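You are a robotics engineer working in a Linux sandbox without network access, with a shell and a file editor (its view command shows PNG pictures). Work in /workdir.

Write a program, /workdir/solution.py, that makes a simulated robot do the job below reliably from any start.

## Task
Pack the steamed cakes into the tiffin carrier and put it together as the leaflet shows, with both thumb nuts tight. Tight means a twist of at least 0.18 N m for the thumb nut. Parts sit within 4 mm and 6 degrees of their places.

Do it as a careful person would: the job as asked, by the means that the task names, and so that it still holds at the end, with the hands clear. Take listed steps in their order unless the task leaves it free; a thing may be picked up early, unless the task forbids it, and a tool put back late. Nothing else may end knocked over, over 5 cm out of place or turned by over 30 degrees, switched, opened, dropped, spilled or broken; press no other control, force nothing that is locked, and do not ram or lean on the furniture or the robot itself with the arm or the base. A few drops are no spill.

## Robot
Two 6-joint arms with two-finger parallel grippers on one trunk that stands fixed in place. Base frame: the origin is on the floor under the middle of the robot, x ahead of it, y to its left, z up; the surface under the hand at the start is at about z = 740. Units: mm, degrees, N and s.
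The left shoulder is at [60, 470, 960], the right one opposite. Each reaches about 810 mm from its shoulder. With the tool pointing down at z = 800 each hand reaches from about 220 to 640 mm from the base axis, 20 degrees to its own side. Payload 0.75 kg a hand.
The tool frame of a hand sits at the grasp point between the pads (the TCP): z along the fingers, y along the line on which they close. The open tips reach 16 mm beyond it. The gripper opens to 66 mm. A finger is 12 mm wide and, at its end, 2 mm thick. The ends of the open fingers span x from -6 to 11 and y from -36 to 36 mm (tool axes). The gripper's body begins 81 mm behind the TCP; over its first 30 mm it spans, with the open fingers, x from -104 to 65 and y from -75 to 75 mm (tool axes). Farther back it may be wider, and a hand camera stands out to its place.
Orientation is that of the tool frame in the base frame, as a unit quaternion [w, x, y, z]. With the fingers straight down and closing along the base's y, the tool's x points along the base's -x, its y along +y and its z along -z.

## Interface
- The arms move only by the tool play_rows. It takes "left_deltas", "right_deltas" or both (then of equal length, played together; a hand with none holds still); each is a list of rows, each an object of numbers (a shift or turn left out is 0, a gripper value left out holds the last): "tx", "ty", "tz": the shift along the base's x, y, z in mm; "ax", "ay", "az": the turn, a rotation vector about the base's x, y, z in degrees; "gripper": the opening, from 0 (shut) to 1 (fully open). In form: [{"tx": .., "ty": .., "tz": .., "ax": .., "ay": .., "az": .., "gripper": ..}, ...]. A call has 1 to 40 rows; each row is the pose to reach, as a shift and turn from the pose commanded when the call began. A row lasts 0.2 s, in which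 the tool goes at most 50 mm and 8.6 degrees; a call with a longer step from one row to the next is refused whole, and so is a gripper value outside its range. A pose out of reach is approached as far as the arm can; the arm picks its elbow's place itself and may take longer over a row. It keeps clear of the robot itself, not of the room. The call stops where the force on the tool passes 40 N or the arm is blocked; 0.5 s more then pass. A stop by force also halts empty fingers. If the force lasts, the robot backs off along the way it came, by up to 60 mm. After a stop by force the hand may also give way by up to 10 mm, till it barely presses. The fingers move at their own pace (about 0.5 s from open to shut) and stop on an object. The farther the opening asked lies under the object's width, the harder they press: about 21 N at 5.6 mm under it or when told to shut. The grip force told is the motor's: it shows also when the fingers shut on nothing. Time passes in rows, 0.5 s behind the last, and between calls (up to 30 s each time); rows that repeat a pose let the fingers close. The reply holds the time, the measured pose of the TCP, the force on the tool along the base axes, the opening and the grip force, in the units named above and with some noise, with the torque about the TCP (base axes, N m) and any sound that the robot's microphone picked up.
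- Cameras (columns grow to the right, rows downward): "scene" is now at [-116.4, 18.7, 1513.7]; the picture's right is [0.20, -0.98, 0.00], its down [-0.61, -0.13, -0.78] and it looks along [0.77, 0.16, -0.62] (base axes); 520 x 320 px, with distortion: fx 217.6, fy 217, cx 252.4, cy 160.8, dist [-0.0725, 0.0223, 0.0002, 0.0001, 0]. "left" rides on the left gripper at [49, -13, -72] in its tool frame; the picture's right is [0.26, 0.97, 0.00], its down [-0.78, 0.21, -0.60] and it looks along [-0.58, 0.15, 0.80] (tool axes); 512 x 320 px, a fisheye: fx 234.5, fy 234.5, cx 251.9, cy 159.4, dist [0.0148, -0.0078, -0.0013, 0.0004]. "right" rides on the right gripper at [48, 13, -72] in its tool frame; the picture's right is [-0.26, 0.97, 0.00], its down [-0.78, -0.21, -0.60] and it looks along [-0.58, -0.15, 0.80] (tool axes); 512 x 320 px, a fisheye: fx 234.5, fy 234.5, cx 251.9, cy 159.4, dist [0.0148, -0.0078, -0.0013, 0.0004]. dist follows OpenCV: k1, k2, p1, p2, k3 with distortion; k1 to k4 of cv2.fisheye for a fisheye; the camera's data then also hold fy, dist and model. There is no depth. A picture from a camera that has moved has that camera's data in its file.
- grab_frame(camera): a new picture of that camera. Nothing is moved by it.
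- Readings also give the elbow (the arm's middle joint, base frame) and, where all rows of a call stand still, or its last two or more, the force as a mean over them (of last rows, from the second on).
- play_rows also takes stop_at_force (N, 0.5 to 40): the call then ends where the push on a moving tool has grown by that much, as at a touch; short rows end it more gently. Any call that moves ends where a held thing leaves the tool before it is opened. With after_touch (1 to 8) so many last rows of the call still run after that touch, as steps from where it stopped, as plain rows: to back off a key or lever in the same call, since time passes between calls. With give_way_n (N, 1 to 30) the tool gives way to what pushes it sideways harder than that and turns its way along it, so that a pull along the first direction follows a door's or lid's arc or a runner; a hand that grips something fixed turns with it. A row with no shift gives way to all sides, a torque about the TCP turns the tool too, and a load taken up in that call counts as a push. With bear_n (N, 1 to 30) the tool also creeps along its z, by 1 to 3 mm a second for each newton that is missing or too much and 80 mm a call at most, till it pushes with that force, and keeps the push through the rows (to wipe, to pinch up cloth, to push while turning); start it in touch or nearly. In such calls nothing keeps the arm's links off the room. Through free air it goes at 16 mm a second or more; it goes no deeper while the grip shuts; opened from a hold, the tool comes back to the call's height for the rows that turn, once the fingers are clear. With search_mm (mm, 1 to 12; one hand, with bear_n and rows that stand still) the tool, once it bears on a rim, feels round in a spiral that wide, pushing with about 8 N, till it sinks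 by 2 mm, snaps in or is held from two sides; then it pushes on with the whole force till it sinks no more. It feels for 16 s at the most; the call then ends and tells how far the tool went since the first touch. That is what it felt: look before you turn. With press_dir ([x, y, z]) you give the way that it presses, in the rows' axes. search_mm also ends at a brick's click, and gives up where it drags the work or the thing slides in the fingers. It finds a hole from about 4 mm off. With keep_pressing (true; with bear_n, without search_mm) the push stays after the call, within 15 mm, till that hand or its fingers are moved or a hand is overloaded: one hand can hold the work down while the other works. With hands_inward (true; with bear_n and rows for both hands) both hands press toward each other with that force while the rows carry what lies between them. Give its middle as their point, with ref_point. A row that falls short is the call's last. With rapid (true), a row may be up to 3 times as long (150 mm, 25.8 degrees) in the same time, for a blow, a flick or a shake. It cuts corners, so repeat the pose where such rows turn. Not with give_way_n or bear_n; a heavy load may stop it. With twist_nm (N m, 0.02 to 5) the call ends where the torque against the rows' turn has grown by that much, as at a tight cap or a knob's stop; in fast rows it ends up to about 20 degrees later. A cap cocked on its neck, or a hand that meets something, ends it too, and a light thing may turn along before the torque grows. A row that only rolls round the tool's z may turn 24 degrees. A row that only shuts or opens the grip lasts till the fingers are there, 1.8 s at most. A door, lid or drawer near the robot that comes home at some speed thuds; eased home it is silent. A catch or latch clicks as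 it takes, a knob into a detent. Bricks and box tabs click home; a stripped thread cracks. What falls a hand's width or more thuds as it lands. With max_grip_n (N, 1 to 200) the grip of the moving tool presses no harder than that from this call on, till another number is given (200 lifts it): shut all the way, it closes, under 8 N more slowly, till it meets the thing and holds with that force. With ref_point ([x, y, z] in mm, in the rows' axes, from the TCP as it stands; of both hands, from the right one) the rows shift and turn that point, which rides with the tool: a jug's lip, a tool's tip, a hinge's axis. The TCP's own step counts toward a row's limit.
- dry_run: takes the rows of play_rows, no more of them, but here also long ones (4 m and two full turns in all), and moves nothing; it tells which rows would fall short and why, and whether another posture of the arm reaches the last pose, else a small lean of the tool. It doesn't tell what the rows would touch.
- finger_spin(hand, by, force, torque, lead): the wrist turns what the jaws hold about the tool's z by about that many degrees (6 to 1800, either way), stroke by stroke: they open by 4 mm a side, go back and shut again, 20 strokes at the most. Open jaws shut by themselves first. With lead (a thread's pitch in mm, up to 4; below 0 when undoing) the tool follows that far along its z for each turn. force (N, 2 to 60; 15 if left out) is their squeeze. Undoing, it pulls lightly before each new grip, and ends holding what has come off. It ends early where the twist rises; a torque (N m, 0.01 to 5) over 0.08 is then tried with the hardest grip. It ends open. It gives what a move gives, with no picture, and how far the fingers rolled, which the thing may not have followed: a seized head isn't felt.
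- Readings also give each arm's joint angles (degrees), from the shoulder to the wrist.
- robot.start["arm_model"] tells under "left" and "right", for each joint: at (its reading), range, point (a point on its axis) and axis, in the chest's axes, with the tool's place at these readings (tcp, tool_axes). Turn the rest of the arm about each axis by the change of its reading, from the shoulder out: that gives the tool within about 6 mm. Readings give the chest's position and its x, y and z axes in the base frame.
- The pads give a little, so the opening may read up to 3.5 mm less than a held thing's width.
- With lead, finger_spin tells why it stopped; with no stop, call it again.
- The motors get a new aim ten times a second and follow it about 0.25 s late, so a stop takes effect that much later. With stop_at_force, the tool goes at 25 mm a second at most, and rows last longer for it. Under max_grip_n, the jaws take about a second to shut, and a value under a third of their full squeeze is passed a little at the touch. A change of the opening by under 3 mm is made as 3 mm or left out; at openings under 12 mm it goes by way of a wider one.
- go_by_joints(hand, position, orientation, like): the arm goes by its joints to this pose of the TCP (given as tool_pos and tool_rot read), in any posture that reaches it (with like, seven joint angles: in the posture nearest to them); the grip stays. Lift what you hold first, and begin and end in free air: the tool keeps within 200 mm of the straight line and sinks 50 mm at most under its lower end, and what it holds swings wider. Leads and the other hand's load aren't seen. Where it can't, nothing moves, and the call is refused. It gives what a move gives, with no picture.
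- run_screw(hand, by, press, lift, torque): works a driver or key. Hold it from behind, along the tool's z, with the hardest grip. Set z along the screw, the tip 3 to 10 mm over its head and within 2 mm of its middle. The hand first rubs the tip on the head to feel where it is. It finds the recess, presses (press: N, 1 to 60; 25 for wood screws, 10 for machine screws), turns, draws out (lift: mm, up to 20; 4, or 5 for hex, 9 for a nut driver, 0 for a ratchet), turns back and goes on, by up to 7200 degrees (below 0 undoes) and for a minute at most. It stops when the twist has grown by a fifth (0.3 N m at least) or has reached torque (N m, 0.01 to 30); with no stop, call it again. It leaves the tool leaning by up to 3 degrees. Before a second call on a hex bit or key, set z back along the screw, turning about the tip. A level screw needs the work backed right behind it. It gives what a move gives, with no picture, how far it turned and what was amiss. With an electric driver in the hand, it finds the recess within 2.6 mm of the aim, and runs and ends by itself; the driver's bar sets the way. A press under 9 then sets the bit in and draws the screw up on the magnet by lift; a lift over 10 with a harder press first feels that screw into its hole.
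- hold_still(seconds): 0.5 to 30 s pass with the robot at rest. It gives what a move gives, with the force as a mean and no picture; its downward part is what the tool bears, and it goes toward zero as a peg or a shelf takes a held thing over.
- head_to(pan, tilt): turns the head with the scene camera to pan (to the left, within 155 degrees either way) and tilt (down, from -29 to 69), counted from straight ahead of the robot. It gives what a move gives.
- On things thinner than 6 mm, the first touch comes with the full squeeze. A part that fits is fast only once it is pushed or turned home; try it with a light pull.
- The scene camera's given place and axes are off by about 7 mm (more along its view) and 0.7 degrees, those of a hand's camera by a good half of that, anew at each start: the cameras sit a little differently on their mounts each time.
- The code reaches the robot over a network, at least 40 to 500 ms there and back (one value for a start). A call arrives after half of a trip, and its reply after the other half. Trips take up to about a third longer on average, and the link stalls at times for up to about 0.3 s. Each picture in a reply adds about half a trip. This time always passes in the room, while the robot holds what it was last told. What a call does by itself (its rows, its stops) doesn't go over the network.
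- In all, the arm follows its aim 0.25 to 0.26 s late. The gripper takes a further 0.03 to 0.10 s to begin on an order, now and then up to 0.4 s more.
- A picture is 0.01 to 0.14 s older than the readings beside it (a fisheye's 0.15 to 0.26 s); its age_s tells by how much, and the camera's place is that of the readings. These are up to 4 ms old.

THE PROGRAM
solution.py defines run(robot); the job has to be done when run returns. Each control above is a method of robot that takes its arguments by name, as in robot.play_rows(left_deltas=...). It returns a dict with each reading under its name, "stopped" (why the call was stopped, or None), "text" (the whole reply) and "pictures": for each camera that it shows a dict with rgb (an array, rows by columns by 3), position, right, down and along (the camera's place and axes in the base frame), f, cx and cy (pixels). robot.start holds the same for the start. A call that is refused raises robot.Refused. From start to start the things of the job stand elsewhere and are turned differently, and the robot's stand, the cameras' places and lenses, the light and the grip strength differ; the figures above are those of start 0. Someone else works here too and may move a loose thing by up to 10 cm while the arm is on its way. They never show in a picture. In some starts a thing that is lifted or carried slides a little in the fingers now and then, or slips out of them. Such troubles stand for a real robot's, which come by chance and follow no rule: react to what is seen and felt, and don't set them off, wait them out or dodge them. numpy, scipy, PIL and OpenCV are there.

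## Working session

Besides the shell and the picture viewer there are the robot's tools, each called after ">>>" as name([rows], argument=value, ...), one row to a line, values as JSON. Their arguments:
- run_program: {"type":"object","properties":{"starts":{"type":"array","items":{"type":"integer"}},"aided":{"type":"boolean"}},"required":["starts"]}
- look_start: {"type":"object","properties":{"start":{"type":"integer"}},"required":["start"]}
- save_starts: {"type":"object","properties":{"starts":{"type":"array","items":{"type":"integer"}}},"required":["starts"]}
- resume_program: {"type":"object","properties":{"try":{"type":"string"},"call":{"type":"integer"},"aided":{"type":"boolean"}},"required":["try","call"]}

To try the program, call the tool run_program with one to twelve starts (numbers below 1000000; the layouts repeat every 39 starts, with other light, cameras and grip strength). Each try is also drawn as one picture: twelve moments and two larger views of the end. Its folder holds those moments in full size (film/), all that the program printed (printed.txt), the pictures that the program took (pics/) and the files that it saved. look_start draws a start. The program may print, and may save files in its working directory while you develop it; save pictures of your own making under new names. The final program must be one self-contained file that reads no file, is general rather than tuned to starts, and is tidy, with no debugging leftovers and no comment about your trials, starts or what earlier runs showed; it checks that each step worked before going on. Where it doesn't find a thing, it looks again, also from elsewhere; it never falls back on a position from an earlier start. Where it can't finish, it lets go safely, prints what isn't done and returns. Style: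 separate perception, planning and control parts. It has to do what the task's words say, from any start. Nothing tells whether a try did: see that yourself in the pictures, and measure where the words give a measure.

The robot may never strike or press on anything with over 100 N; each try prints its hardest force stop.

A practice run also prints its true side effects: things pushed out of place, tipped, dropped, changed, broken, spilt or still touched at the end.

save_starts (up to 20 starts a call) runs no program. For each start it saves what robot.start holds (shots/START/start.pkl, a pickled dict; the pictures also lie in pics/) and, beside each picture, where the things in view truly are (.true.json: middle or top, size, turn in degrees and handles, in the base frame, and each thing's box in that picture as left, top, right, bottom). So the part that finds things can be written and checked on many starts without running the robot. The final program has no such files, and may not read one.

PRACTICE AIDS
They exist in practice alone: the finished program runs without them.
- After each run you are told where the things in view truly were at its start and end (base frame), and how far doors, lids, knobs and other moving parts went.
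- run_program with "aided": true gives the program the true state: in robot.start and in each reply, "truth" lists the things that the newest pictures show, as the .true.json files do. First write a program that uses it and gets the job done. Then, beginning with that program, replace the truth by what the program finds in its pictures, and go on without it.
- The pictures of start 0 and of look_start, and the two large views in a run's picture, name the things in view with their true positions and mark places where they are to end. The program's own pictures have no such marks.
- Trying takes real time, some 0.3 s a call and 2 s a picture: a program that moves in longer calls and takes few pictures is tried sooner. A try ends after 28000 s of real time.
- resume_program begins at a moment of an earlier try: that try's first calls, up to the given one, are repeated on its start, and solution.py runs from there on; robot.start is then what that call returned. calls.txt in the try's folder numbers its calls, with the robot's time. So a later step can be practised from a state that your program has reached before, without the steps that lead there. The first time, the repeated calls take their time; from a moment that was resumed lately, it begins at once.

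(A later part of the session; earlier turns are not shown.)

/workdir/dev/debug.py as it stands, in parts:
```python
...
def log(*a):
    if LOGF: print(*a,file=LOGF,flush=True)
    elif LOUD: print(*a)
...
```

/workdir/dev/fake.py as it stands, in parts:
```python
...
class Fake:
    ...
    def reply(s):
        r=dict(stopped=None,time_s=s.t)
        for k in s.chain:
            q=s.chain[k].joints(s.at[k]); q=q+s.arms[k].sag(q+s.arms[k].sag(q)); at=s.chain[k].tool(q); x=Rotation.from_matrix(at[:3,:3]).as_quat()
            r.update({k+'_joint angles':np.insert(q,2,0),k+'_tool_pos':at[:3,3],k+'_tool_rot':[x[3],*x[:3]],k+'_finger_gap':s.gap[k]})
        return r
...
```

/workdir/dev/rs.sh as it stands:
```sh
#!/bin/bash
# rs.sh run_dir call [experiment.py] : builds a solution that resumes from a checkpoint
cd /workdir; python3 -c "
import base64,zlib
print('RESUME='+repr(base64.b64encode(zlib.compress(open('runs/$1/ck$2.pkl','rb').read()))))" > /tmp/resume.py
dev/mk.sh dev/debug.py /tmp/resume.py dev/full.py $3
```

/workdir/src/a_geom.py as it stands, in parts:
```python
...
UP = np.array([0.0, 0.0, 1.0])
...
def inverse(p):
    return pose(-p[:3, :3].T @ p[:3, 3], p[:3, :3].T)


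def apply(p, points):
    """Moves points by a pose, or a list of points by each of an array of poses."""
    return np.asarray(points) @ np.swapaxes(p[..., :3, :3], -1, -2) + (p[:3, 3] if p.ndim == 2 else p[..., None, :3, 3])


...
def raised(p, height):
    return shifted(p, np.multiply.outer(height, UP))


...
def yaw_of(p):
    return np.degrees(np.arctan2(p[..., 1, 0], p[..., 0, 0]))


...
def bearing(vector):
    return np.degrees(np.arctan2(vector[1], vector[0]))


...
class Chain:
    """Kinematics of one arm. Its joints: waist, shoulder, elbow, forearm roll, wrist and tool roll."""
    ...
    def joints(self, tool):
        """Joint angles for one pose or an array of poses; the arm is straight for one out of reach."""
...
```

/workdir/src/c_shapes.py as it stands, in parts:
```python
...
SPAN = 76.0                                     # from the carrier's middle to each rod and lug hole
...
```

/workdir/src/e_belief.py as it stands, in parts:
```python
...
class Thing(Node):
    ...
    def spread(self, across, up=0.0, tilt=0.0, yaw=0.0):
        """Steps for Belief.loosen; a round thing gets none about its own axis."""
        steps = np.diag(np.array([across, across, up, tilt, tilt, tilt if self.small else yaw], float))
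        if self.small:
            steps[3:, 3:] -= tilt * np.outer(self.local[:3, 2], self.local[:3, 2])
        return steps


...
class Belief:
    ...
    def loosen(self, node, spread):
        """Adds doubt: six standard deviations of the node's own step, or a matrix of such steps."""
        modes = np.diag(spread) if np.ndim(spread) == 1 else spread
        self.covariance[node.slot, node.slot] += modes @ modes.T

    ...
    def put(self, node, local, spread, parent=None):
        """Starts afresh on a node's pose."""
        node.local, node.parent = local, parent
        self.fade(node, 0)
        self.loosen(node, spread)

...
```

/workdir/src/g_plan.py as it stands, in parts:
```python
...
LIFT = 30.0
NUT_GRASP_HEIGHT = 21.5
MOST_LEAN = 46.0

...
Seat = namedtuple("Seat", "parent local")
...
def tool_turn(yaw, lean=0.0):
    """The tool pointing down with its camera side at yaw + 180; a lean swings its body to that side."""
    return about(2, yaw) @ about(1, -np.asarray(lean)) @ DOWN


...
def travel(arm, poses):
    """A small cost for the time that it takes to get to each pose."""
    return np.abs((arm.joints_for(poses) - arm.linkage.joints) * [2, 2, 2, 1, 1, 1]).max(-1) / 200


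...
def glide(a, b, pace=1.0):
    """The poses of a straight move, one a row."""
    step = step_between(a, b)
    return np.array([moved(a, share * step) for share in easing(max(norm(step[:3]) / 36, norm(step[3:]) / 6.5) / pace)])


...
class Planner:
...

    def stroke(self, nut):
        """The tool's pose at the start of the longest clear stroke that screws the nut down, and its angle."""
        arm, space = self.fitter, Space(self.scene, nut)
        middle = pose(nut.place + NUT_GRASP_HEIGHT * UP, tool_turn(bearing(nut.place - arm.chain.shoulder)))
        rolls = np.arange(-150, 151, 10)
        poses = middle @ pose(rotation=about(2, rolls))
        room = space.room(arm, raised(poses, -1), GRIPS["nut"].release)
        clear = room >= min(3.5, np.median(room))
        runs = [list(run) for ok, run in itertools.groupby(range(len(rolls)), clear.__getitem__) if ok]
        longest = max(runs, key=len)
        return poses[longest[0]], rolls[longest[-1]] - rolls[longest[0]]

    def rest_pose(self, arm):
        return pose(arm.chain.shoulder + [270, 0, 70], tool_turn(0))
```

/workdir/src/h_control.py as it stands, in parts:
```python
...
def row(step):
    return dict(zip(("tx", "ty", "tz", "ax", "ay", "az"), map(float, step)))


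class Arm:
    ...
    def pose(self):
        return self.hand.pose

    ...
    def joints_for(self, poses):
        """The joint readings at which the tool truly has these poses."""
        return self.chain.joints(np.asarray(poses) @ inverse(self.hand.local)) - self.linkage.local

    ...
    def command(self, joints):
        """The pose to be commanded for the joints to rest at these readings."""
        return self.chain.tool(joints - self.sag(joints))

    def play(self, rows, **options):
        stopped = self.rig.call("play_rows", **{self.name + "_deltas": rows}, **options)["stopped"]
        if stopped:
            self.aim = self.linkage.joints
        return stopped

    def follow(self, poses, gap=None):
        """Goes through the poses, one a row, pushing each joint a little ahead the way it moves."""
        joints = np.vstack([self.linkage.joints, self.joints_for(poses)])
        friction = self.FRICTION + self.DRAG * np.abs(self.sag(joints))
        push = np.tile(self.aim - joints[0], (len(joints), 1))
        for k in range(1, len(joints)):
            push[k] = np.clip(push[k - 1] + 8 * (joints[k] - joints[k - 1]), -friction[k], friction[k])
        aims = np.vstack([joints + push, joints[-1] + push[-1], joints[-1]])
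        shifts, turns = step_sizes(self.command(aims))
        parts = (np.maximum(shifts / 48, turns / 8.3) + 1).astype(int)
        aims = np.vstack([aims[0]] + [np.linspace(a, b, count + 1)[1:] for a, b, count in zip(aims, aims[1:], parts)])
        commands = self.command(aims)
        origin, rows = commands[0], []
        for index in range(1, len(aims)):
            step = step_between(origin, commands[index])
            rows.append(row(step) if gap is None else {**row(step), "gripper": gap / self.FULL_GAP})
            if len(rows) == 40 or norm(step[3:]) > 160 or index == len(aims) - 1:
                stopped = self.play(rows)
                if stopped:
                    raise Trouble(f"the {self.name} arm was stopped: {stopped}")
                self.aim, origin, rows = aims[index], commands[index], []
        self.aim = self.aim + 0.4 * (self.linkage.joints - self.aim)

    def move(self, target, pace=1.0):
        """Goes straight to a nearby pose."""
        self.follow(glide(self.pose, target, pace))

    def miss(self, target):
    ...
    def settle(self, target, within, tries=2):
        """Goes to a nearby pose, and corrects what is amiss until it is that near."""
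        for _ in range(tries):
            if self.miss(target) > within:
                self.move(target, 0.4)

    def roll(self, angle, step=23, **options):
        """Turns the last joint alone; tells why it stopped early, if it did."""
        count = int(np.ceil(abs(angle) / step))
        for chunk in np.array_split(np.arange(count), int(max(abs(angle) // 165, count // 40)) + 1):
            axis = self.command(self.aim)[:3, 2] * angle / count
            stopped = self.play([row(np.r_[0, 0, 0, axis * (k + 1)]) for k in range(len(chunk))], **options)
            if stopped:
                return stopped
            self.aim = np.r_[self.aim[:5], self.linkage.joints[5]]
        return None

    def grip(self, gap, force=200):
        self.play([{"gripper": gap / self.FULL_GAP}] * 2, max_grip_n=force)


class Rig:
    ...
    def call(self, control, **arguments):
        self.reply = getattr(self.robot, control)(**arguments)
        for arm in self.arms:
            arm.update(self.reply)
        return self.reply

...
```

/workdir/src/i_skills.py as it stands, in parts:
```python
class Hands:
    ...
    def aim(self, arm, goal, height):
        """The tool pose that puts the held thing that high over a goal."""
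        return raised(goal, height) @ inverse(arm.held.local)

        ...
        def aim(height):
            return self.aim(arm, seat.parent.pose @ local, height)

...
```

```bash
cd /workdir && cat src/f_scene.py dev/debug.py dev/full.py dev/e1.py dev/fake.py
```

```text
class Finder:
    """Finds things anywhere in one picture, among the colours that the known things do not explain."""

    TELLS = {"frame": ["wood"], "cover": ["cover"], "handle": ["knob"], "nut": ["brass", "tipped brass"],
             **{kind: ["enamel"] for kind in PANS}, **{kind: [kind] for kind in CAKES}}
    # By family: the height of what shows best, its least area, and how far off its middle may seem.
    MARKS = {"frame": (BASE_TOP, 4000, 60), "pan": (PAN_HEIGHT, 2500, 36), "cover": (PLATE, 3000, 36),
             "handle": (55, 400, 18), "cake": (31, 120, 10), "nut": (10, 100, 8)}
    FLOORS = {"pan": (PLATE, 48), "cover": (PLATE, 80), "frame": (BASE_TOP, 85)}    # height and radius

    def __init__(self, scene, view):
        self.scene, self.view, self.eye = scene, view, view.pose[:3, 3]
        self.explain()

    def explain(self):
        """Works out how far off the known things are in each pixel, and how badly they suit its colour."""
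        view, size = self.view, self.view.free.shape[::-1]
        pixels = view.grid[::2, ::2]
        depth, _, material = cast(self.scene.things, self.eye, view.rays(pixels.reshape(-1, 2) + 0.5))
        self.depth, material = (cv2.resize(np.float32(a).reshape(pixels.shape[:2]), size, interpolation=cv2.INTER_NEAREST)
                                for a in (np.minimum(depth, 2000), material))
        self.unexplained = np.full(view.free.shape, MISFIT, np.float32)
        for index in np.unique(material).astype(int):
            near = cv2.dilate(np.uint8(material == index), np.ones((3, 3), np.uint8)) > 0
            self.unexplained[near] = np.minimum(self.unexplained, view.misfit(index))[near]

    def patches(self, thing):
        """The middle pixels of the largest unexplained patches of the thing's colour."""
        misfit = np.min([self.view.misfit(MATERIAL[name]) for name in self.TELLS[thing.kind]], 0)
        mask = np.uint8((misfit < 5) & (misfit < self.unexplained - 2) & (self.depth < 600) & self.view.shows(self.view.grid))
        count, labels, _, middles = cv2.connectedComponentsWithStats(cv2.morphologyEx(mask, cv2.MORPH_OPEN, np.ones((3, 3))))
        areas = np.bincount(labels.ravel(), (self.depth.ravel() / self.view.focal[0]) ** 2, count)
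        least = self.MARKS[thing.family][1]
        return [middles[k] for k in np.argsort(-areas) if k and least < areas[k] < 22 * least][:4]

    def guesses(self, thing, pixel):
        """Poses in which the thing could rest behind that pixel."""
        mark = self.MARKS[thing.family][0]
        if not thing.small:
            x, y, _ = self.view.on_plane(pixel, BOARD_Z + mark)
            return [flat_pose(x, y, self.scene.ground([x, y, 0]), yaw) for yaw in range(-180, 0, 10)]
        floors = [other.place[2] + self.FLOORS[other.family][0] for other in self.scene.things
                  if other.family in self.FLOORS and self.FLOORS[other.family][1] > norm(
                      self.view.on_plane(pixel, other.place[2] + self.FLOORS[other.family][0] + mark)[:2] - other.place[:2])]
        near_step = floors or abs(self.scene.inset(self.view.on_plane(pixel, BOARD_Z + mark))) < 24
        tilts = {"cake": (80, 20), "nut": (90, 20, 48)}[thing.family][:3 if near_step else 1]
        turns = [np.eye(3), about(1, 180)] + [about(2, a) @ about(1, t) for t in tilts for a in range(0, 360, 30)]
        result = []
        for rotation in turns:
            at = pose((0, 0, max(floors, default=BOARD_Z)), rotation)
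            for _ in range(3):
                at = shifted(at, self.view.on_plane(pixel, apply(at, mark * UP)[2]) - apply(at, mark * UP))
                points = apply(at, SKINS[thing.kind])
                at = raised(at, ((max(floors) if floors else self.scene.ground(points)) - points[:, 2]).max())
            result.append(at)
        return result

    def surface(self, thing):
        """Points of the thing and its riders that face the camera, their materials, and the pixels each stands for."""
        outline = self.view.project(apply(thing.pose, SKINS[thing.kind][::7]))
        low, high = outline.min(0) - 2, outline.max(0) + 2
        step = np.sqrt(np.prod(high - low) / 600)
        rays = self.view.rays(np.stack(np.meshgrid(*map(np.arange, low, high, (step, step))), -1).reshape(-1, 2))
        depth, _, material = cast(self.scene.group(thing), self.eye, rays)
        hit = np.isfinite(depth)
        return self.eye + depth[hit, None] * rays[hit], material[hit], step ** 2

    def compare(self, points, materials):
        """For each point: whether it would show, its misfit, and by how much that is the better one."""
        pixels = self.view.project(points)
        shown = self.view.shows(pixels) & (norm(points - self.eye, axis=-1) < self.view.sample(pixels, self.depth) + 12)
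        misfit = self.view.misfit_at(pixels, materials)
        return shown, misfit, shown * (self.view.sample(pixels, self.unexplained) - misfit)

    def slide(self, thing, at):
        """The best pose beside a guess, and its score."""
        thing.local = at
        points, materials, area = self.surface(thing)
        reach = self.MARKS[thing.family][2]
        steps = np.linspace(-reach, reach, 7 if reach < 20 else 13)
        shifts = np.array(list(itertools.product(steps, steps, [0])))
        scores = area * self.compare(points + shifts[:, None], materials)[2].sum(1)
        return scores.max() * (1 if tilt_of(at) < 1 else 0.93), shifted(at, shifts[scores.argmax()])

    def trial(self, thing, at):
        """Fits the thing from a guess; gives the fit, undone, and a score that is 0 if it does not convince."""
        loose = thing.small and tilt_of(at) > 1
        spread = thing.spread(3, 2, 10) if loose else thing.spread(3 if thing.small else 6, yaw=5)
        self.scene.belief.put(thing, at, spread)
        group = self.scene.group(thing)
        fit = Fit(self.scene.belief, self.view, self.scene.things + group, group).search().refine()
        count, share = fit.support(*group)
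        points, materials, area = self.surface(thing)
        shown, misfit, gain = self.compare(points, materials)
        own = shown & np.isin(materials, [MATERIAL.get(name, -1) for name in
                                          ([thing.kind] if thing.kind in PANS else self.TELLS[thing.kind])])
        least_share, least_gain = (0.68, 2.5) if thing.small else (0.55, 1.5)
        good = count >= 14 and share > least_share and shown.mean() > 0.5 and area * own.sum() > 25
        good = good and np.median(misfit[own]) < 4 and gain[shown].mean() > least_gain
        good = good and apply(inverse(self.scene.board.pose), thing.place)[1] < BOARD_HALF[1] + 35
        self.note(thing, at, count, share, shown, own, misfit, gain, good)
        fit.undo()
        return (area * gain.sum() * (0.93 if loose else 1) * share ** 0.5 if good else 0), fit

    def note(self, *details):
        pass

    def find(self, thing):
        """Tells whether the thing, which is not among the known ones, was found."""
        for pixel in self.patches(thing):
            slid = sorted((self.slide(thing, at) for at in self.guesses(thing, pixel)), key=lambda entry: -entry[0])
            trials = [self.trial(thing, at) for score, at in slid[:4 if thing.small else 2] if score > 0.75 * abs(slid[0][0])]
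            score, fit = max(trials, key=lambda entry: entry[0], default=(0, None))
            if score:
                fit.keep()
                self.scene.accept(thing)
                self.explain()
                return True
        return False


class Scene:
    """The things on the table, and the looks that keep their poses up to date."""

    KINDS = ("board", "table", "frame", "cover") + PANS + ("handle",) + 2 * CAKES + 2 * ("nut",)

    def __init__(self, rig):
        self.rig, self.belief = rig, rig.belief
        self.stock = [self.belief.add(Thing(kind), np.zeros(6)) for kind in self.KINDS]
        self.board, self.table, self.frame = self.stock[:3]
        self.table.parent = self.board
        self.gains, self.seen = {}, {}

    @property
    def things(self):
        return [thing for thing in self.stock if thing.found]

    @property
    def missing(self):
        return [thing for thing in self.stock if not thing.found and thing.parent is None]

    def group(self, thing):
        return [other for other in self.stock if other.rides_on(thing)]

    def accept(self, thing):
        for member in self.group(thing):
            member.found = True

    def forget(self, thing):
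        self.belief.put(thing, thing.pose, np.zeros(6))
        for member in self.group(thing):
            member.found = False

    def inset(self, points):
        """How far inside the board's outline the points lie."""
        return (BOARD_HALF - np.abs(apply(inverse(self.board.pose), points)[..., :2])).min(-1)

    def ground(self, points):
        return np.where(self.inset(points) > 0, BOARD_Z, TABLE_Z)

    def find_board(self, picture):
        """Finds the dark board on the wooden table in a picture of the scene camera."""
        view = View(picture, Node(camera_pose(picture)))
        smooth = cv2.GaussianBlur(view.raw, (0, 0), 1)
        warmth = (smooth[..., 0] - smooth[..., 2]) / (smooth.sum(2) + 30)
        edge = np.linspace(-0.95, 0.95, 20)
        border = np.array([p for s in SIDES for t in edge for p in ((t, s), (s, t))])
        rings = [np.c_[border * BOARD_HALF + (np.abs(border) == 1) * border * off, np.zeros(len(border))]
                 for off in (14, -10, -50)]
        middles = np.array(list(itertools.product(range(340, 660, 7), range(-150, 500, 7), [BOARD_Z])))
        best = (-np.inf, None)
        for yaw in NOMINAL_YAW + np.arange(-12, 13, 2):
            outside, inside, within = (view.sample(view.project(middles[:, None] + ring @ about(2, yaw).T), warmth)
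                                       for ring in rings)
            scores = (np.clip(outside - inside, 0, 0.1) - np.clip(-within - 0.07, 0, 0.2)).mean(1)
            best = max(best, (scores.max(), flat_pose(*middles[scores.argmax()], yaw)), key=lambda entry: entry[0])
        if best[0] > 0.02:
            self.belief.put(self.board, best[1], self.board.spread(14, yaw=1.5))
            self.accept(self.board)
        return self.board.found

    def find_mount(self, arm, picture):
        """Places a hand's camera on its mount by the outlines of the fingers."""
        arm.hand.solids = gripper_solids(arm.gap)
        Fit(self.belief, View(picture, arm.camera), [arm.hand], [arm.hand]).search().refine().keep()

    def hand_view(self, arm, picture=None):
        picture = picture or self.rig.picture(arm.name)
        arm.linkage.read = camera_pose(picture) @ inverse(arm.told_mount)
        view = View(picture, arm.camera)
        view.hide([apply(arm.pose, solid.samples[0]) for solid in gripper_solids(arm.gap)], 4)
        self.balance(view, arm.name)
        return view

    def balance(self, view, name):
        """Scales the colours so that the work board is of its usual grey."""
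        pixels = view.grid[4::8, 4::8].reshape(-1, 2)
        pixels = pixels[view.shows(pixels)]
        material = cast(self.things, view.pose[:3, 3], view.rays(pixels))[2]
        colours = view.sample(pixels[material == MATERIAL["board"]], view.raw)
        colours = colours[np.ptp(colours, axis=1) < 0.3 * colours.max(1)]
        if len(colours) > 60:
            self.gains[name] = 80 / np.maximum(np.median(colours, 0), 20)
        view.image = view.raw * np.float32(self.gains.get(name, 0.8))

    def look(self, arm, *focus, picture=None):
        """Corrects the belief by a picture of that hand; tells whether the things in focus showed."""
        return self.correct(self.hand_view(arm, picture), focus)

    def correct(self, view, focus):
        for thing in self.things[2:]:
            if thing.parent is None:
                self.belief.loosen(thing, thing.spread(0.25, yaw=0.15))
        self.register(view, [thing for thing in self.things if thing is not self.table
                             and not any(map(thing.rides_on, focus))])
        for thing in focus:
            self.track(view, thing, focus)
        for thing in self.things[2:]:
            if thing.parent is None and not self.shows(thing) and (thing in focus or self.belied(thing)):
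                self.find_again(view, thing)
        if self.missing:
            finder = Finder(self, view)
            for thing in self.missing:
                finder.find(thing)
        return all(map(self.shows, focus))

    def inspect(self, arm, thing):
        """A close look that also questions which way up a small thing lies; tells whether the thing showed."""
        view = self.hand_view(arm)
        shown = self.correct(view, [thing])
        if thing.small and self.seen[thing][0] < np.inf and (tilt_of(thing.pose) > 1 or self.inset(thing.place) < 15):
            self.find_again(view, thing)
        return shown or self.shows(thing)

    def register(self, view, firm):
        """Fits the camera to the things that are where they were."""
        self.seen = {}
        for _ in range(3):
            if not firm:
                return
            fit = Fit(self.belief, view, self.things, firm).search().refine()
            self.seen.update({thing: fit.support(thing) for thing in firm})
            good = [thing for thing in firm if self.seen[thing][1] >= 0.4]
            if all(thing in good or self.seen[thing][0] < 6 for thing in firm):
                fit.keep()
                return
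            fit.undo()
            firm = good

    def track(self, view, thing, focus):
        """Fits one thing, with those that ride on it, near where it is thought to be."""
        group = [member for member in self.group(thing) if member is thing or member not in focus]
        for wider in (0, 1):
            before = self.belief.saved()
            self.belief.loosen(thing, wider * (thing.spread(5, 5, 8, 8) if thing.parent else thing.spread(8, yaw=6)))
            fit = Fit(self.belief, view, self.things, group).search().refine()
            self.seen[thing] = fit.support(*group)
            if self.shows(thing):
                fit.keep()
                return
            self.belief.restore(before)

    def find_again(self, view, thing):
        """Looks all over the picture for a thing that is not where it was; it is left there if that fails."""
        before = self.belief.saved()
        self.forget(thing)
        if Finder(self, view).find(thing):
            self.seen[thing] = (np.inf, 1)
        else:
            self.belief.restore(before)
            self.accept(thing)

    def shows(self, thing):
        """Whether the last picture bore the thing out; a squeezed cake fits its shape less well."""
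        count, share = self.seen.get(thing, (0, 0))
        squeezed = thing.family == "cake" and any(arm.held is thing for arm in self.rig.arms)
        return count >= 12 and share > (0.3 if squeezed else 0.5)

    def belied(self, thing):
        """Whether the last picture should have shown the thing well, and did not."""
        count, share = self.seen.get(thing, (0, 0))
        return count > 30 and share < 0.3


# ---------------- dev only ----------------
import pickle, time
np.set_printoptions(linewidth=220,suppress=True,precision=1)
KIND=lambda n:n.replace('tiffin ','').replace('steamed ','').replace('carrying ','').replace('thumb ','').replace('black work ','')
DRAW=True; LOUD=False; LOGF=None
def log(*a):
    if LOGF: print(*a,file=LOGF,flush=True)
    elif LOUD: print(*a)
class Tap:
    """records calls"""
    def __init__(s,robot): s._r=robot; s.start=robot.start; s.Refused=robot.Refused; s.log=[]; s.n=0; s.truth=robot.start.get('truth'); s.t=0
    def __getattr__(s,k):
        if k.startswith('__'): raise AttributeError(k)
        f=getattr(s._r,k)
        def g(**a):
            r=f(**a); s.n+=1; s.truth=r.get('truth') or s.truth; s.t=r.get('time_s',s.t)
            s.log.append((k,a,{x:({c:{y:w for y,w in p.items() if y!='rgb'} for c,p in v.items()} if x=='pictures' else v) for x,v in r.items()}))
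            if k=='grab_frame': s.log[-1][2]['jpg']=cv2.imencode('.png',r['pictures'][a['camera']]['rgb'])[1]
            if r.get('stopped'): log(f'  [{s.n}] stopped:',r['stopped'])
            for l in r.get('text','').split('\n'):
                if l.startswith('heard'): log(f'  [{s.n}] SOUND',l)
            return r
        return g
    def save(s): pickle.dump(dict(start=s.start,log=s.log),open('log.pkl','wb'))
def overlay(view,things,scale=2):
    im=cv2.resize(np.clip(view.raw,0,255).astype(np.uint8)[...,::-1],None,fx=scale,fy=scale,interpolation=cv2.INTER_CUBIC)
    e=visible_edges(view,things,[t for t in things if t.kind!='table']); off,cl=match_edges(view,e,2)
    for p,o,c in zip(e['pixels'],off,cl):
        cv2.circle(im,tuple(np.rint(((p+.5)*scale-.5)*4).astype(int)),int(scale*1.6),(0,255,0) if c>.25 and abs(o)<1.3 else (0,0,255),-1,cv2.LINE_AA,2)
    return im
def show(p): return f'{p[:3,3]} yaw {yaw_of(p):.1f} tilt {tilt_of(p):.1f}'
def middle(t): return apply(t.pose,[0,0,(SKINS[t.kind][:,2].max())/2]) if t.kind in SKINS else t.place
def versus(t,truth):
    c=[x for x in truth or [] if KIND(x['name'])==t.kind]
    if not c: return ''
    x=min(c,key=lambda x:norm(middle(t)-x['centre']))
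    return f"true{np.round(middle(t)-x['centre']).astype(int)} tilt {tilt_of(t.pose):.0f}/{x.get('tilt',0)}"+('' if t.small else f" dyaw {wrap(yaw_of(t.pose)-x['yaw'],180):.0f}")
_hv=Scene.hand_view
def hand_view(self,*a): self.last=_hv(self,*a); return self.last
Scene.hand_view=hand_view
_look=Scene.correct
def look(self,view,focus):
    t0=time.process_time(); had=self.things; r=_look(self,view,focus); R=self.rig.robot; n=R.n
    if DRAW: cv2.imwrite(f'o{n:04d}.jpg',overlay(self.last,self.things),[1,85])
    bad=[(t.kind,int(c),round(float(s),2)) for t,(c,s) in self.seen.items() if 12<c<1e9 and s<.45 and t not in focus]
    log(f'  [{n}] t={R.t:.0f} look {time.process_time()-t0:.1f}s',*[f'{t.kind} {self.seen[t][0]:.0f} {self.seen[t][1]:.2f} {versus(t,R.truth)};' for t in focus if t in self.seen],'BAD '+str(bad) if bad else '')
    for t in self.things:
        if t not in had or self.seen.get(t,(0,))[0]>1e9: log('     FOUND',t.kind,show(t.pose),versus(t,R.truth))
    return r
Scene.correct=look
NOTE=False
def note(self,thing,at,count,share,shown,own,misfit,gain,good):
    if NOTE: log(f'       trial {thing.kind} {thing.place} tilt {tilt_of(at):.0f}>{tilt_of(thing.pose):.0f} n {count} share {share:.2f} shown {shown.mean():.2f} own {own.sum()} mis {np.median(misfit[own]) if own.any() else -1:.1f} gain {gain[shown].mean() if shown.any() else 0:.1f}',good)
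Finder.note=note
HIST=[]
SHORT=lambda t:''.join(w[0] for w in t.kind.split()) if ' ' in t.kind else t.kind[:3]
def wrapm(cls,name,after=None,before=None):
    f=getattr(cls,name)
    def g(self,*a,**k):
        if before: before(self,*a,**k)
        t0=time.process_time(); r=f(self,*a,**k)
        if after: after(self,r,time.process_time()-t0,*a,**k)
        return r
    setattr(cls,name,g)
def _tr(self,r,dt,thing,seat=None,keep_out=None):
    if r is None: log('  PLAN none',thing.kind); return
    at=steady_pose(thing)@r.grasp; to=r.goal@(r.grasp if r.arm.held or not thing.small else Hands.unspun(r.grasp))
    log(f'  PLAN {thing.kind} {show(thing.pose)} {r.arm.name} {"held" if r.arm.held else "pick"} -> {"seat" if r.seat else "park"} {show(r.goal)} cost {r.cost:.1f} lean {180-tilt_of(at):.0f}>{180-tilt_of(to):.0f} ({dt:.1f}s)')
    if r.arm.held and (not r.seat or r.cost>8): HIST.append(f'{SHORT(thing)}{"" if r.seat else "/"+r.arm.name[0]}:{r.cost:.0f}')
wrapm(Planner,'transfer',_tr)
def _si(self,r,dt,fixed):
    d=step_between(self.scene.frame.pose,r[0]); reach=norm(apply(r[0],[(s*SPAN,0,0) for s in SIDES])[:,:2]-self.fitter.chain.shoulder[:2],axis=1)
    log(f'  SITE {show(r[0])} move {d[[0,1,5]]} reach {reach} blockers {[t.kind for t in r[1]]} ({dt:.1f}s)')
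    if not r[1]: HIST.append(f'haul({d[0]:.0f},{d[1]:.0f},{d[5]:.0f})' if d.any() and norm(d)>1 else f'reach{reach.max():.0f}')
wrapm(Planner,'site',_si)
def _n(self,arm,target,short): log(f'   THREAD {arm.held.kind} short {short:.1f} miss {step_between(target,arm.pose)} rel {show(inverse(self.scene.frame.pose)@arm.held.pose)} F {self.rig.reply.get(arm.name+"_ft_force")}')
Hands.note=_n
def _ns(self,arm,nut,seat,angle,stopped): log(f'   STROKE {angle} nut {nut.local[:3,3]-seat.local[:3,3]} q6 {arm.linkage.joints[5]} T {self.rig.reply.get("left_torque")} F {self.rig.reply.get("left_ft_force")} gap {arm.gap} frame {show(self.scene.frame.pose)} {stopped}')
Hands.note_stroke=_ns
wrapm(Arm,'settle',lambda self,r,dt,target,*a,**k: log('   settled',step_between(target,self.pose)))

def _sr(self,r,dt,thing,seat): log(f'   SITS {thing.kind} {r} off {thing.local[:3,3]-seat.local[:3,3]} tilt {tilt_of(thing.local):.1f}',versus(thing,self.rig.robot.truth))
wrapm(Job,'sits_right',_sr)
def _tk(self,r,dt,arm,thing,grasp): log(f'   TAKE {thing.kind} {r} gap {arm.gap}')
wrapm(Hands,'take',_tk)
def _ch(self,r,dt,arm,*o):
    t=arm.held; log(f'     in hand {t.local[:3,3]} axis {t.local[:3,2]*57.3} gap {arm.gap}')
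wrapm(Hands,'check_hold',_ch)
_run=run
RESUME=globals().get('RESUME')
def snapshot(job):
    b=job.rig.belief; ix=lambda n:None if n is None else b.nodes.index(n)
    return dict(saved=b.saved(),parents=[ix(n.parent) for n in b.nodes],found=[(t.found,t.failures) for t in job.scene.stock],fitted=[ix(t) for t in job.fitted],gains=job.scene.gains,
      arms=[(a.aim,ix(a.held),a.told_mount,a.linkage.joints,a.linkage.read,a.gap,a.chain.shoulder) for a in job.rig.arms])
def restore(job,d):
    b=job.rig.belief; nd=lambda i:None if i is None else b.nodes[i]
    b.restore(d['saved']); job.fitted=[nd(i) for i in d['fitted']]; job.scene.gains=d['gains']
    for n,p in zip(b.nodes,d['parents']): n.parent=nd(p)
    for t,f in zip(job.scene.stock,d['found']): t.found,t.failures=f
    for a,x in zip(job.rig.arms,d['arms']): a.aim,h,a.told_mount,a.linkage.joints,a.linkage.read,a.gap,_=x; a.held=nd(h)
def run(robot):
    global LOGF
    import traceback,builtins,base64,zlib
    LOGF=open('log.txt','w'); R=Tap(robot); t0=time.time(); ck=None
    if RESUME:
        ck=pickle.loads(zlib.decompress(base64.b64decode(RESUME))); R.n=ck['n']; R.t=R.start['time_s']
        R.start={**ck['start'],**{k:v for k,v in R.start.items() if k!='pictures'}}
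    def both(*a): log('PRINT',*a); builtins.print(*a)
    globals()['print']=lambda *a,**k: builtins.print(*a,**k) if k else both(*a)
    st=Job.steps
    def mark(job,i):
        s={k:v for k,v in R.start.items() if k not in('truth','text')}; s['pictures']={c:{y:w for y,w in p.items() if y!='rgb'} for c,p in s['pictures'].items()}
        pickle.dump(dict(n=R.n,step=i,start=s,state=snapshot(job)),open(f'ck{R.n}.pkl','wb'))
    def steps(self):
        if ck: restore(self,ck['state'])
        if ck and 'experiment' in globals(): yield 'experiment',lambda:experiment(self,R); return
        for i,(w,f) in enumerate(st(self)):
            if not ck or i>=ck['step']: yield w,(lambda i=i,w=w,f=f:(log(f'== {w} [{R.n}] t={R.t:.0f}'),globals().update(MARK=lambda:mark(self,i)),mark(self,i),f()))
    Job.steps=steps
    for name in('fit','screw','tighten'): wrapm(Hands,name,before=lambda self,*a,name=name,**k:(log(f'  -- {name} [{R.n}]'),globals().get('MARK',int)()))
    try: _run(R)
    except Exception: print(traceback.format_exc()[-900:])
    finally: R.save(); print(f'robot {R.t:.0f}s real {time.time()-t0:.0f}s cpu {time.process_time():.0f}s calls {R.n}',*HIST)
def experiment(job,R):
    np.set_printoptions(precision=2)
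    arm=job.rig.left; sc=job.scene; nut=[t for t in sc.stock if t.kind=='nut' and t.parent is not None][0]
    def st(tag):
        r=job.rig.reply; d=apply(inverse(arm.pose),sc.frame.place)
        tn=[x for x in R.truth or [] if 'nut' in x['name'] and x['centre'][2]>900]
        log(f'[{R.n}] t={R.t:.0f}',tag,f'b {bearing(d):.0f}',np.array(r['left_tool_pos']),arm.linkage.joints[5],'F',r['left_ft_force'],'T',r['left_torque'],arm.gap,'nut',apply(inverse(arm.pose),nut.place+9.5*UP),nut.local[:3,3],f'fy {yaw_of(sc.frame.pose):.1f}',[(x['centre'][2],x['yaw']) for x in tn])
    sc.look(arm,sc.frame,nut); st('start'); log([x for x in R.truth if 'nut' in x['name']])
    def target(t): return pose(nut.place+NUT_GRASP_HEIGHT*UP,tool_turn(bearing(nut.place-sc.frame.place)+180+t))
    def look(): job.rig.belief.loosen(arm.hand,[.5,.5,0,0,0,1]); job.rig.belief.loosen(nut,nut.spread(.1,.4)); sc.look(arm,sc.frame,nut)
    arm.move(raised(arm.pose,45),.6); job.hands.travel(arm,raised(target(60),40)); look(); arm.move(target(60),.4)
    def back():
        arm.roll((arm.joints_for(target(60))[5]-arm.linkage.joints[5])*arm.chain.sign[5]); look(); arm.settle(target(60),1.8); st('ready')
    for k in range(30):
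        back(); arm.grip(0,12); s=arm.roll(120,twist_nm=.12); st('stroke'); arm.grip(34)
        if s: break
    for tw in(.15,.26,.26):
        back(); arm.grip(0); st('held'); s=arm.roll(100,2.5,twist_nm=tw); st(f'tight {tw}'); job.rig.call('hold_still',seconds=1); st('still'); arm.grip(34); st('open')
    back(); arm.grip(0)
    for k in range(14): arm.roll(2,2); st('creep')
    arm.grip(34); look(); st('end'); arm.move(raised(arm.pose,45),.6)
    job.finish=lambda:None
# offline test of the planner with a kinematic robot and perfect perception
from lib import *
import lib, traceback
lib.DRAW=False
class Fake:
    class Refused(Exception): pass
    def __init__(s,n):
        s.start=Still(n).start; s.t=0; s.n=0; s.truth=None
        s.chain={k:Chain(np.add(s.start['chest position'],s.start['arm_model'][k]['point'][1])) for k in('left','right')}
        s.at={k:s.chain[k].tool(np.delete(s.start[k+'_joint angles'],2)) for k in s.chain}; s.gap={k:66 for k in s.chain}
    def reply(s):
        r=dict(stopped=None,time_s=s.t)
        for k in s.chain:
            q=s.chain[k].joints(s.at[k]); q=q+s.arms[k].sag(q+s.arms[k].sag(q)); at=s.chain[k].tool(q); x=Rotation.from_matrix(at[:3,:3]).as_quat()
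            r.update({k+'_joint angles':np.insert(q,2,0),k+'_tool_pos':at[:3,3],k+'_tool_rot':[x[3],*x[:3]],k+'_finger_gap':s.gap[k]})
        return r
    def play_rows(s,left_deltas=None,right_deltas=None,**o):
        k='left' if left_deltas else 'right'; rows=left_deltas or right_deltas; a=prev=s.at[k]; s.n+=1
        assert 0<len(rows)<=40
        for r in rows:
            p=moved(a,np.array([r.get(x,0) for x in('tx','ty','tz','ax','ay','az')])); d=step_between(prev,p)
            roll=norm(d[:3])<1e-6 and abs(abs(unit(d[3:])@p[:3,2])-1)<1e-4
            if norm(d[:3])>50 or norm(d[3:])>(24 if roll else 8.6): raise s.Refused(f'step {d}')
            q=s.chain[k].joints(p)
            if s.chain[k].slack(q).min()<-4: log('    SLACK',k,q)
            prev=p
            if 'gripper' in r: s.gap[k]=r['gripper']*66 or s.width
        s.at[k]=prev; s.t+=.2*len(rows)+.8
        return s.reply()
def setup(n):
    R=Fake(n); job=Job(R); sc=job.scene; used=[]; R.arms={a.name:a for a in job.rig.arms}; R.at={k:a.command(a.aim) for k,a in R.arms.items()}
    for t in sc.stock:
        if t.kind=='table': continue
        x=next(x for x in layout(n) if KIND(x['name'])==t.kind and x['centre'] not in used); used.append(x['centre'])
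        c=np.array(x['centre'],float)
        if t.kind=='board': at=flat_pose(c[0],c[1],749,x['yaw'])
        else:
            rot=about(2,x['yaw'])
            if x['tilt']>5 and t.small:
                l=apply(inverse(sc.board.pose),c); k=np.argmax(np.abs(l[:2])-BOARD_HALF); out=sc.board.pose[:3,k]*np.sign(l[k])
                rot=turn(np.cross(UP,out)*x['tilt'])
            at=pose(c,rot)@pose((0,0,-SKINS[t.kind][:,2].max()/2))
            if x['tilt']<=5: at[2,3]=sc.ground(at[:3,3])
        job.rig.belief.put(t,at,np.zeros(6)); sc.accept(t)
    job.find_things=lambda: job.hands.survey()
    def look(arm,*f,**k): R.t+=.8; sc.seen={t:(100,1) for t in f}; return True
    sc.look=look; sc.inspect=look
    tk=job.hands.take
    def take(arm,thing,grasp): g=GRIPS[thing.family]; R.width=(g.least+g.most)/2; return tk(arm,thing,grasp)
    job.hands.take=take
    def screw(nut,seat):
        nut.local=seat.local; st,ang=job.planner.stroke(nut); log('   stroke',ang,strain(job.rig.left,st)); job.hands.withdraw(job.rig.left,50)
    job.hands.screw=screw
    return R,job
if __name__=='__main__':
    lib.print=lambda *a,**k: __import__('builtins').print(*a,**k) if lib.LOUD or k else None
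    args=[a for a in sys.argv[1:] if a!='-v']; lib.LOUD='-v' in sys.argv
    for n in map(int,args) if args else range(39):
        t0=time.time(); R,job=setup(n); HIST.clear()
        try:
            for words,step in job.steps(): log(words); step()
            job.finish(); res='ok'
        except Trouble as e: res=f'FAIL {words}: {e}'
        print(n,res,f'robot {R.t:.0f}s cpu {time.time()-t0:.0f}s',' '.join(HIST),flush=True)
```

```bash
cd /workdir && cp -r src old/src_v5 && python3 - <<'EOF'
import re
p='src/g_plan.py'; s=open(p).read()
a=s.index('    def stroke(self, nut):'); b=s.index('    def rest_pose')
s=s[:a]+'''    def stroke_middle(self, seat):
        """The tool's pose halfway through a stroke on the nut of this seat, with the fingers abreast of the handle."""
        place = (seat.parent.pose @ seat.local)[:3, 3]
        poses = pose(place + NUT_GRASP_HEIGHT * UP, tool_turn(bearing(seat.parent.place - place) + np.array([0, 180])))
        roll = self.fitter.joints_for(poses[0])[5]
        return poses[0 if abs(roll) + STROKE / 2 < Chain.HIGH[5] - 15 else 1]

'''+s[b:]
s=s.replace("NUT_GRASP_HEIGHT = 21.5\n","NUT_GRASP_HEIGHT = 22.5\nSTROKE = 90.0                       # the open fingers would meet the handle in a longer one\n")
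open(p,'w').write(s)

p='src/h_control.py'; s=open(p).read()
s=s.replace('''    def follow(self, poses, gap=None):
        """Goes through the poses, one a row, pushing each joint a little ahead the way it moves."""''','''    def follow(self, poses, gap=None, free=True):
        """Goes through the poses, one a row, pushing each joint a little ahead the way it moves.

        After a move through free air, the next one makes up for a part of what this one fell short.
        """''')
s=s.replace('''        self.aim = self.aim + 0.4 * (self.linkage.joints - self.aim)

    def move(self, target, pace=1.0):
        """Goes straight to a nearby pose."""
        self.follow(glide(self.pose, target, pace))
''','''        self.aim = self.aim + 0.4 * free * (self.linkage.joints - self.aim)

    def move(self, target, pace=1.0, free=True):
        """Goes straight to a nearby pose."""
        self.follow(glide(self.pose, target, pace), free=free)
''')
a=s.index('    def roll(self'); b=s.index('    def grip(self')
s=s[:a]+'''    def roll(self, angle, step=23, **options):
        """Turns the last joint alone, clockwise for a tool that points down; tells why it stopped early, if it did."""
        count = int(abs(angle) // step) + 1
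        turns = np.outer(np.arange(1, count + 1) * angle / count, self.command(self.aim)[:3, 2])
        self.aim = self.aim + angle * self.chain.sign * np.eye(6)[5]
        return self.play([row(np.r_[0, 0, 0, vector]) for vector in turns], **options)

'''+s[b:]
open(p,'w').write(s)
EOF
cat > dev/e1.py <<'EOF'
def experiment(job,R):
    np.set_printoptions(precision=2)
    arm=job.rig.left; sc=job.scene; B=job.rig.belief; nut=[t for t in sc.stock if t.kind=='nut' and t.parent is not None][0]
    seat=Seat(sc.frame,pose((np.sign(nut.local[0,3])*SPAN,0,174)))
    def st(tag):
        r=job.rig.reply; d=apply(inverse(arm.pose),sc.frame.place)
        tn=[x for x in R.truth or [] if 'nut' in x['name'] and x['centre'][2]>900]; tf=[x for x in R.truth or [] if 'frame' in x['name']]
        log(f'[{R.n}] t={R.t:.0f}',tag,f'b {bearing(d):.0f}',np.array(r['left_tool_pos']),arm.linkage.joints[5],'F',r['left_ft_force'],'T',r['left_torque'][2],arm.gap,r['left_grip_force'],'nut',apply(inverse(arm.pose),nut.place+9.5*UP),f'{nut.local[2,3]-174:.1f} fy {yaw_of(sc.frame.pose):.1f}',[(x['centre'],x['yaw']) for x in tn+tf])
    B.put(nut,raised(seat.local,7),nut.spread(.2,2),sc.frame)
    def look(): B.loosen(arm.hand,[.5,.5,0,0,0,1]); B.loosen(sc.frame,sc.frame.spread(1.5,yaw=1)); B.loosen(nut,nut.spread(0,1)); sc.look(arm,sc.frame,nut)
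    mid=lambda: job.planner.stroke_middle(seat)
    arm.move(raised(arm.pose,40),.6); job.hands.travel(arm,raised(mid(),35),40); look(); arm.move(mid(),.4); look(); arm.settle(mid(),1); look(); st('ready')
    def back(a=0): arm.roll((arm.joints_for(mid())[5]-arm.aim[5])*arm.chain.sign[5]+a)
    arm.grip(33); s=None
    for k in range(36):
        back(-45); arm.grip(0,12); st('held'); s=arm.roll(90,twist_nm=.12); st('stroke'); arm.grip(33)
        if k%4==3 or s: back(); look(); st('LOOK')
        if s: break
    MARK2(job)
    for tw in(.15,.2,.26):
        back(-30); arm.grip(0); st('held'); s=arm.roll(75,2,twist_nm=tw); st(f'tight {tw}'); log(job.rig.reply['text'][:900]); job.rig.call('hold_still',seconds=1); st('still'); arm.grip(33); st('open'); look(); st('LOOK')
    back(-30); arm.grip(0)
    for k in range(20): arm.roll(2,3); st('creep')
    arm.grip(33); look(); st('end'); arm.move(raised(arm.pose,45),.6)
    job.finish=lambda:None
EOF
sed -i "s/        if ck: restore(self,ck\['state'\])/        globals()['MARK2']=lambda job:mark(job,99)\n        if ck: restore(self,ck['state'])/" dev/full.py
dev/rs.sh 013_start21 340 dev/e1.py
```

```text
(no output)
```

>>> resume_program(try="013_start21", call=340, aided=true)

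```text
start 21: the program ran to its end; ended at 870 s after 166 calls; force stops 0; side effects: none; picture: runs/017_start21/film.png
truly, at the start (base frame, mm): tiffin frame middle [549.0, 305.0, 842.0], turned -91.0 degrees; green tiffin pan middle [579.0, 522.0, 774.0], turned -91.0 degrees; green steamed cake middle [400.0, 707.0, 768.0], turned 64.0 degrees; green steamed cake middle [486.0, -59.0, 768.0], turned -91.0 degrees; yellow tiffin pan middle [569.0, 86.0, 774.0], turned -91.0 degrees; brown steamed cake middle [518.0, 713.0, 768.0], turned 54.0 degrees; brown steamed cake middle [569.0, -42.0, 768.0], turned -7.0 degrees; pink tiffin pan middle [372.0, 526.0, 774.0], turned 78.0 degrees; pink steamed cake middle [594.0, 702.0, 768.0], turned -41.0 degrees; pink steamed cake middle [344.0, -68.0, 768.0], turned -120.0 degrees; tiffin cover middle [388.0, 96.0, 760.0], turned -70.0 degrees; carrying handle middle [436.0, 307.0, 778.0], turned -91.0 degrees; thumb nut middle [358.0, 371.0, 756.0], turned 95.0 degrees; thumb nut middle [379.0, 242.0, 756.0], turned 164.0 degrees; black work board middle [494.0, 306.0, 744.0], turned -91.0 degrees
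truly, at the end (base frame, mm): tiffin frame middle [545.0, 345.0, 842.0], turned -91.0 degrees; green tiffin pan middle [545.0, 345.0, 790.0], turned -91.0 degrees; yellow tiffin pan middle [544.0, 345.0, 840.0], turned -91.0 degrees; pink tiffin pan middle [544.0, 345.0, 891.0], turned -91.0 degrees; tiffin cover middle [546.0, 346.0, 927.0], turned 89.0 degrees; carrying handle middle [546.0, 344.0, 949.0], turned 89.0 degrees; thumb nut middle [547.0, 421.0, 930.0], turned 111.0 degrees; thumb nut middle [379.0, 242.0, 756.0], turned 164.0 degrees; black work board middle [494.0, 306.0, 744.0], turned -91.0 degrees; prayer mat middle [520.0, -295.0, 742.0], its own corners [[342.0, -177.0, 741.0], [342.0, -416.0, 741.0], [699.0, -418.0, 741.0], [699.0, -171.0, 741.0]], 100% lying open; leaflet middle [815.0, 172.0, 873.0], turned -97.0 degrees
robot 870s real 457s cpu 12s calls 506
```

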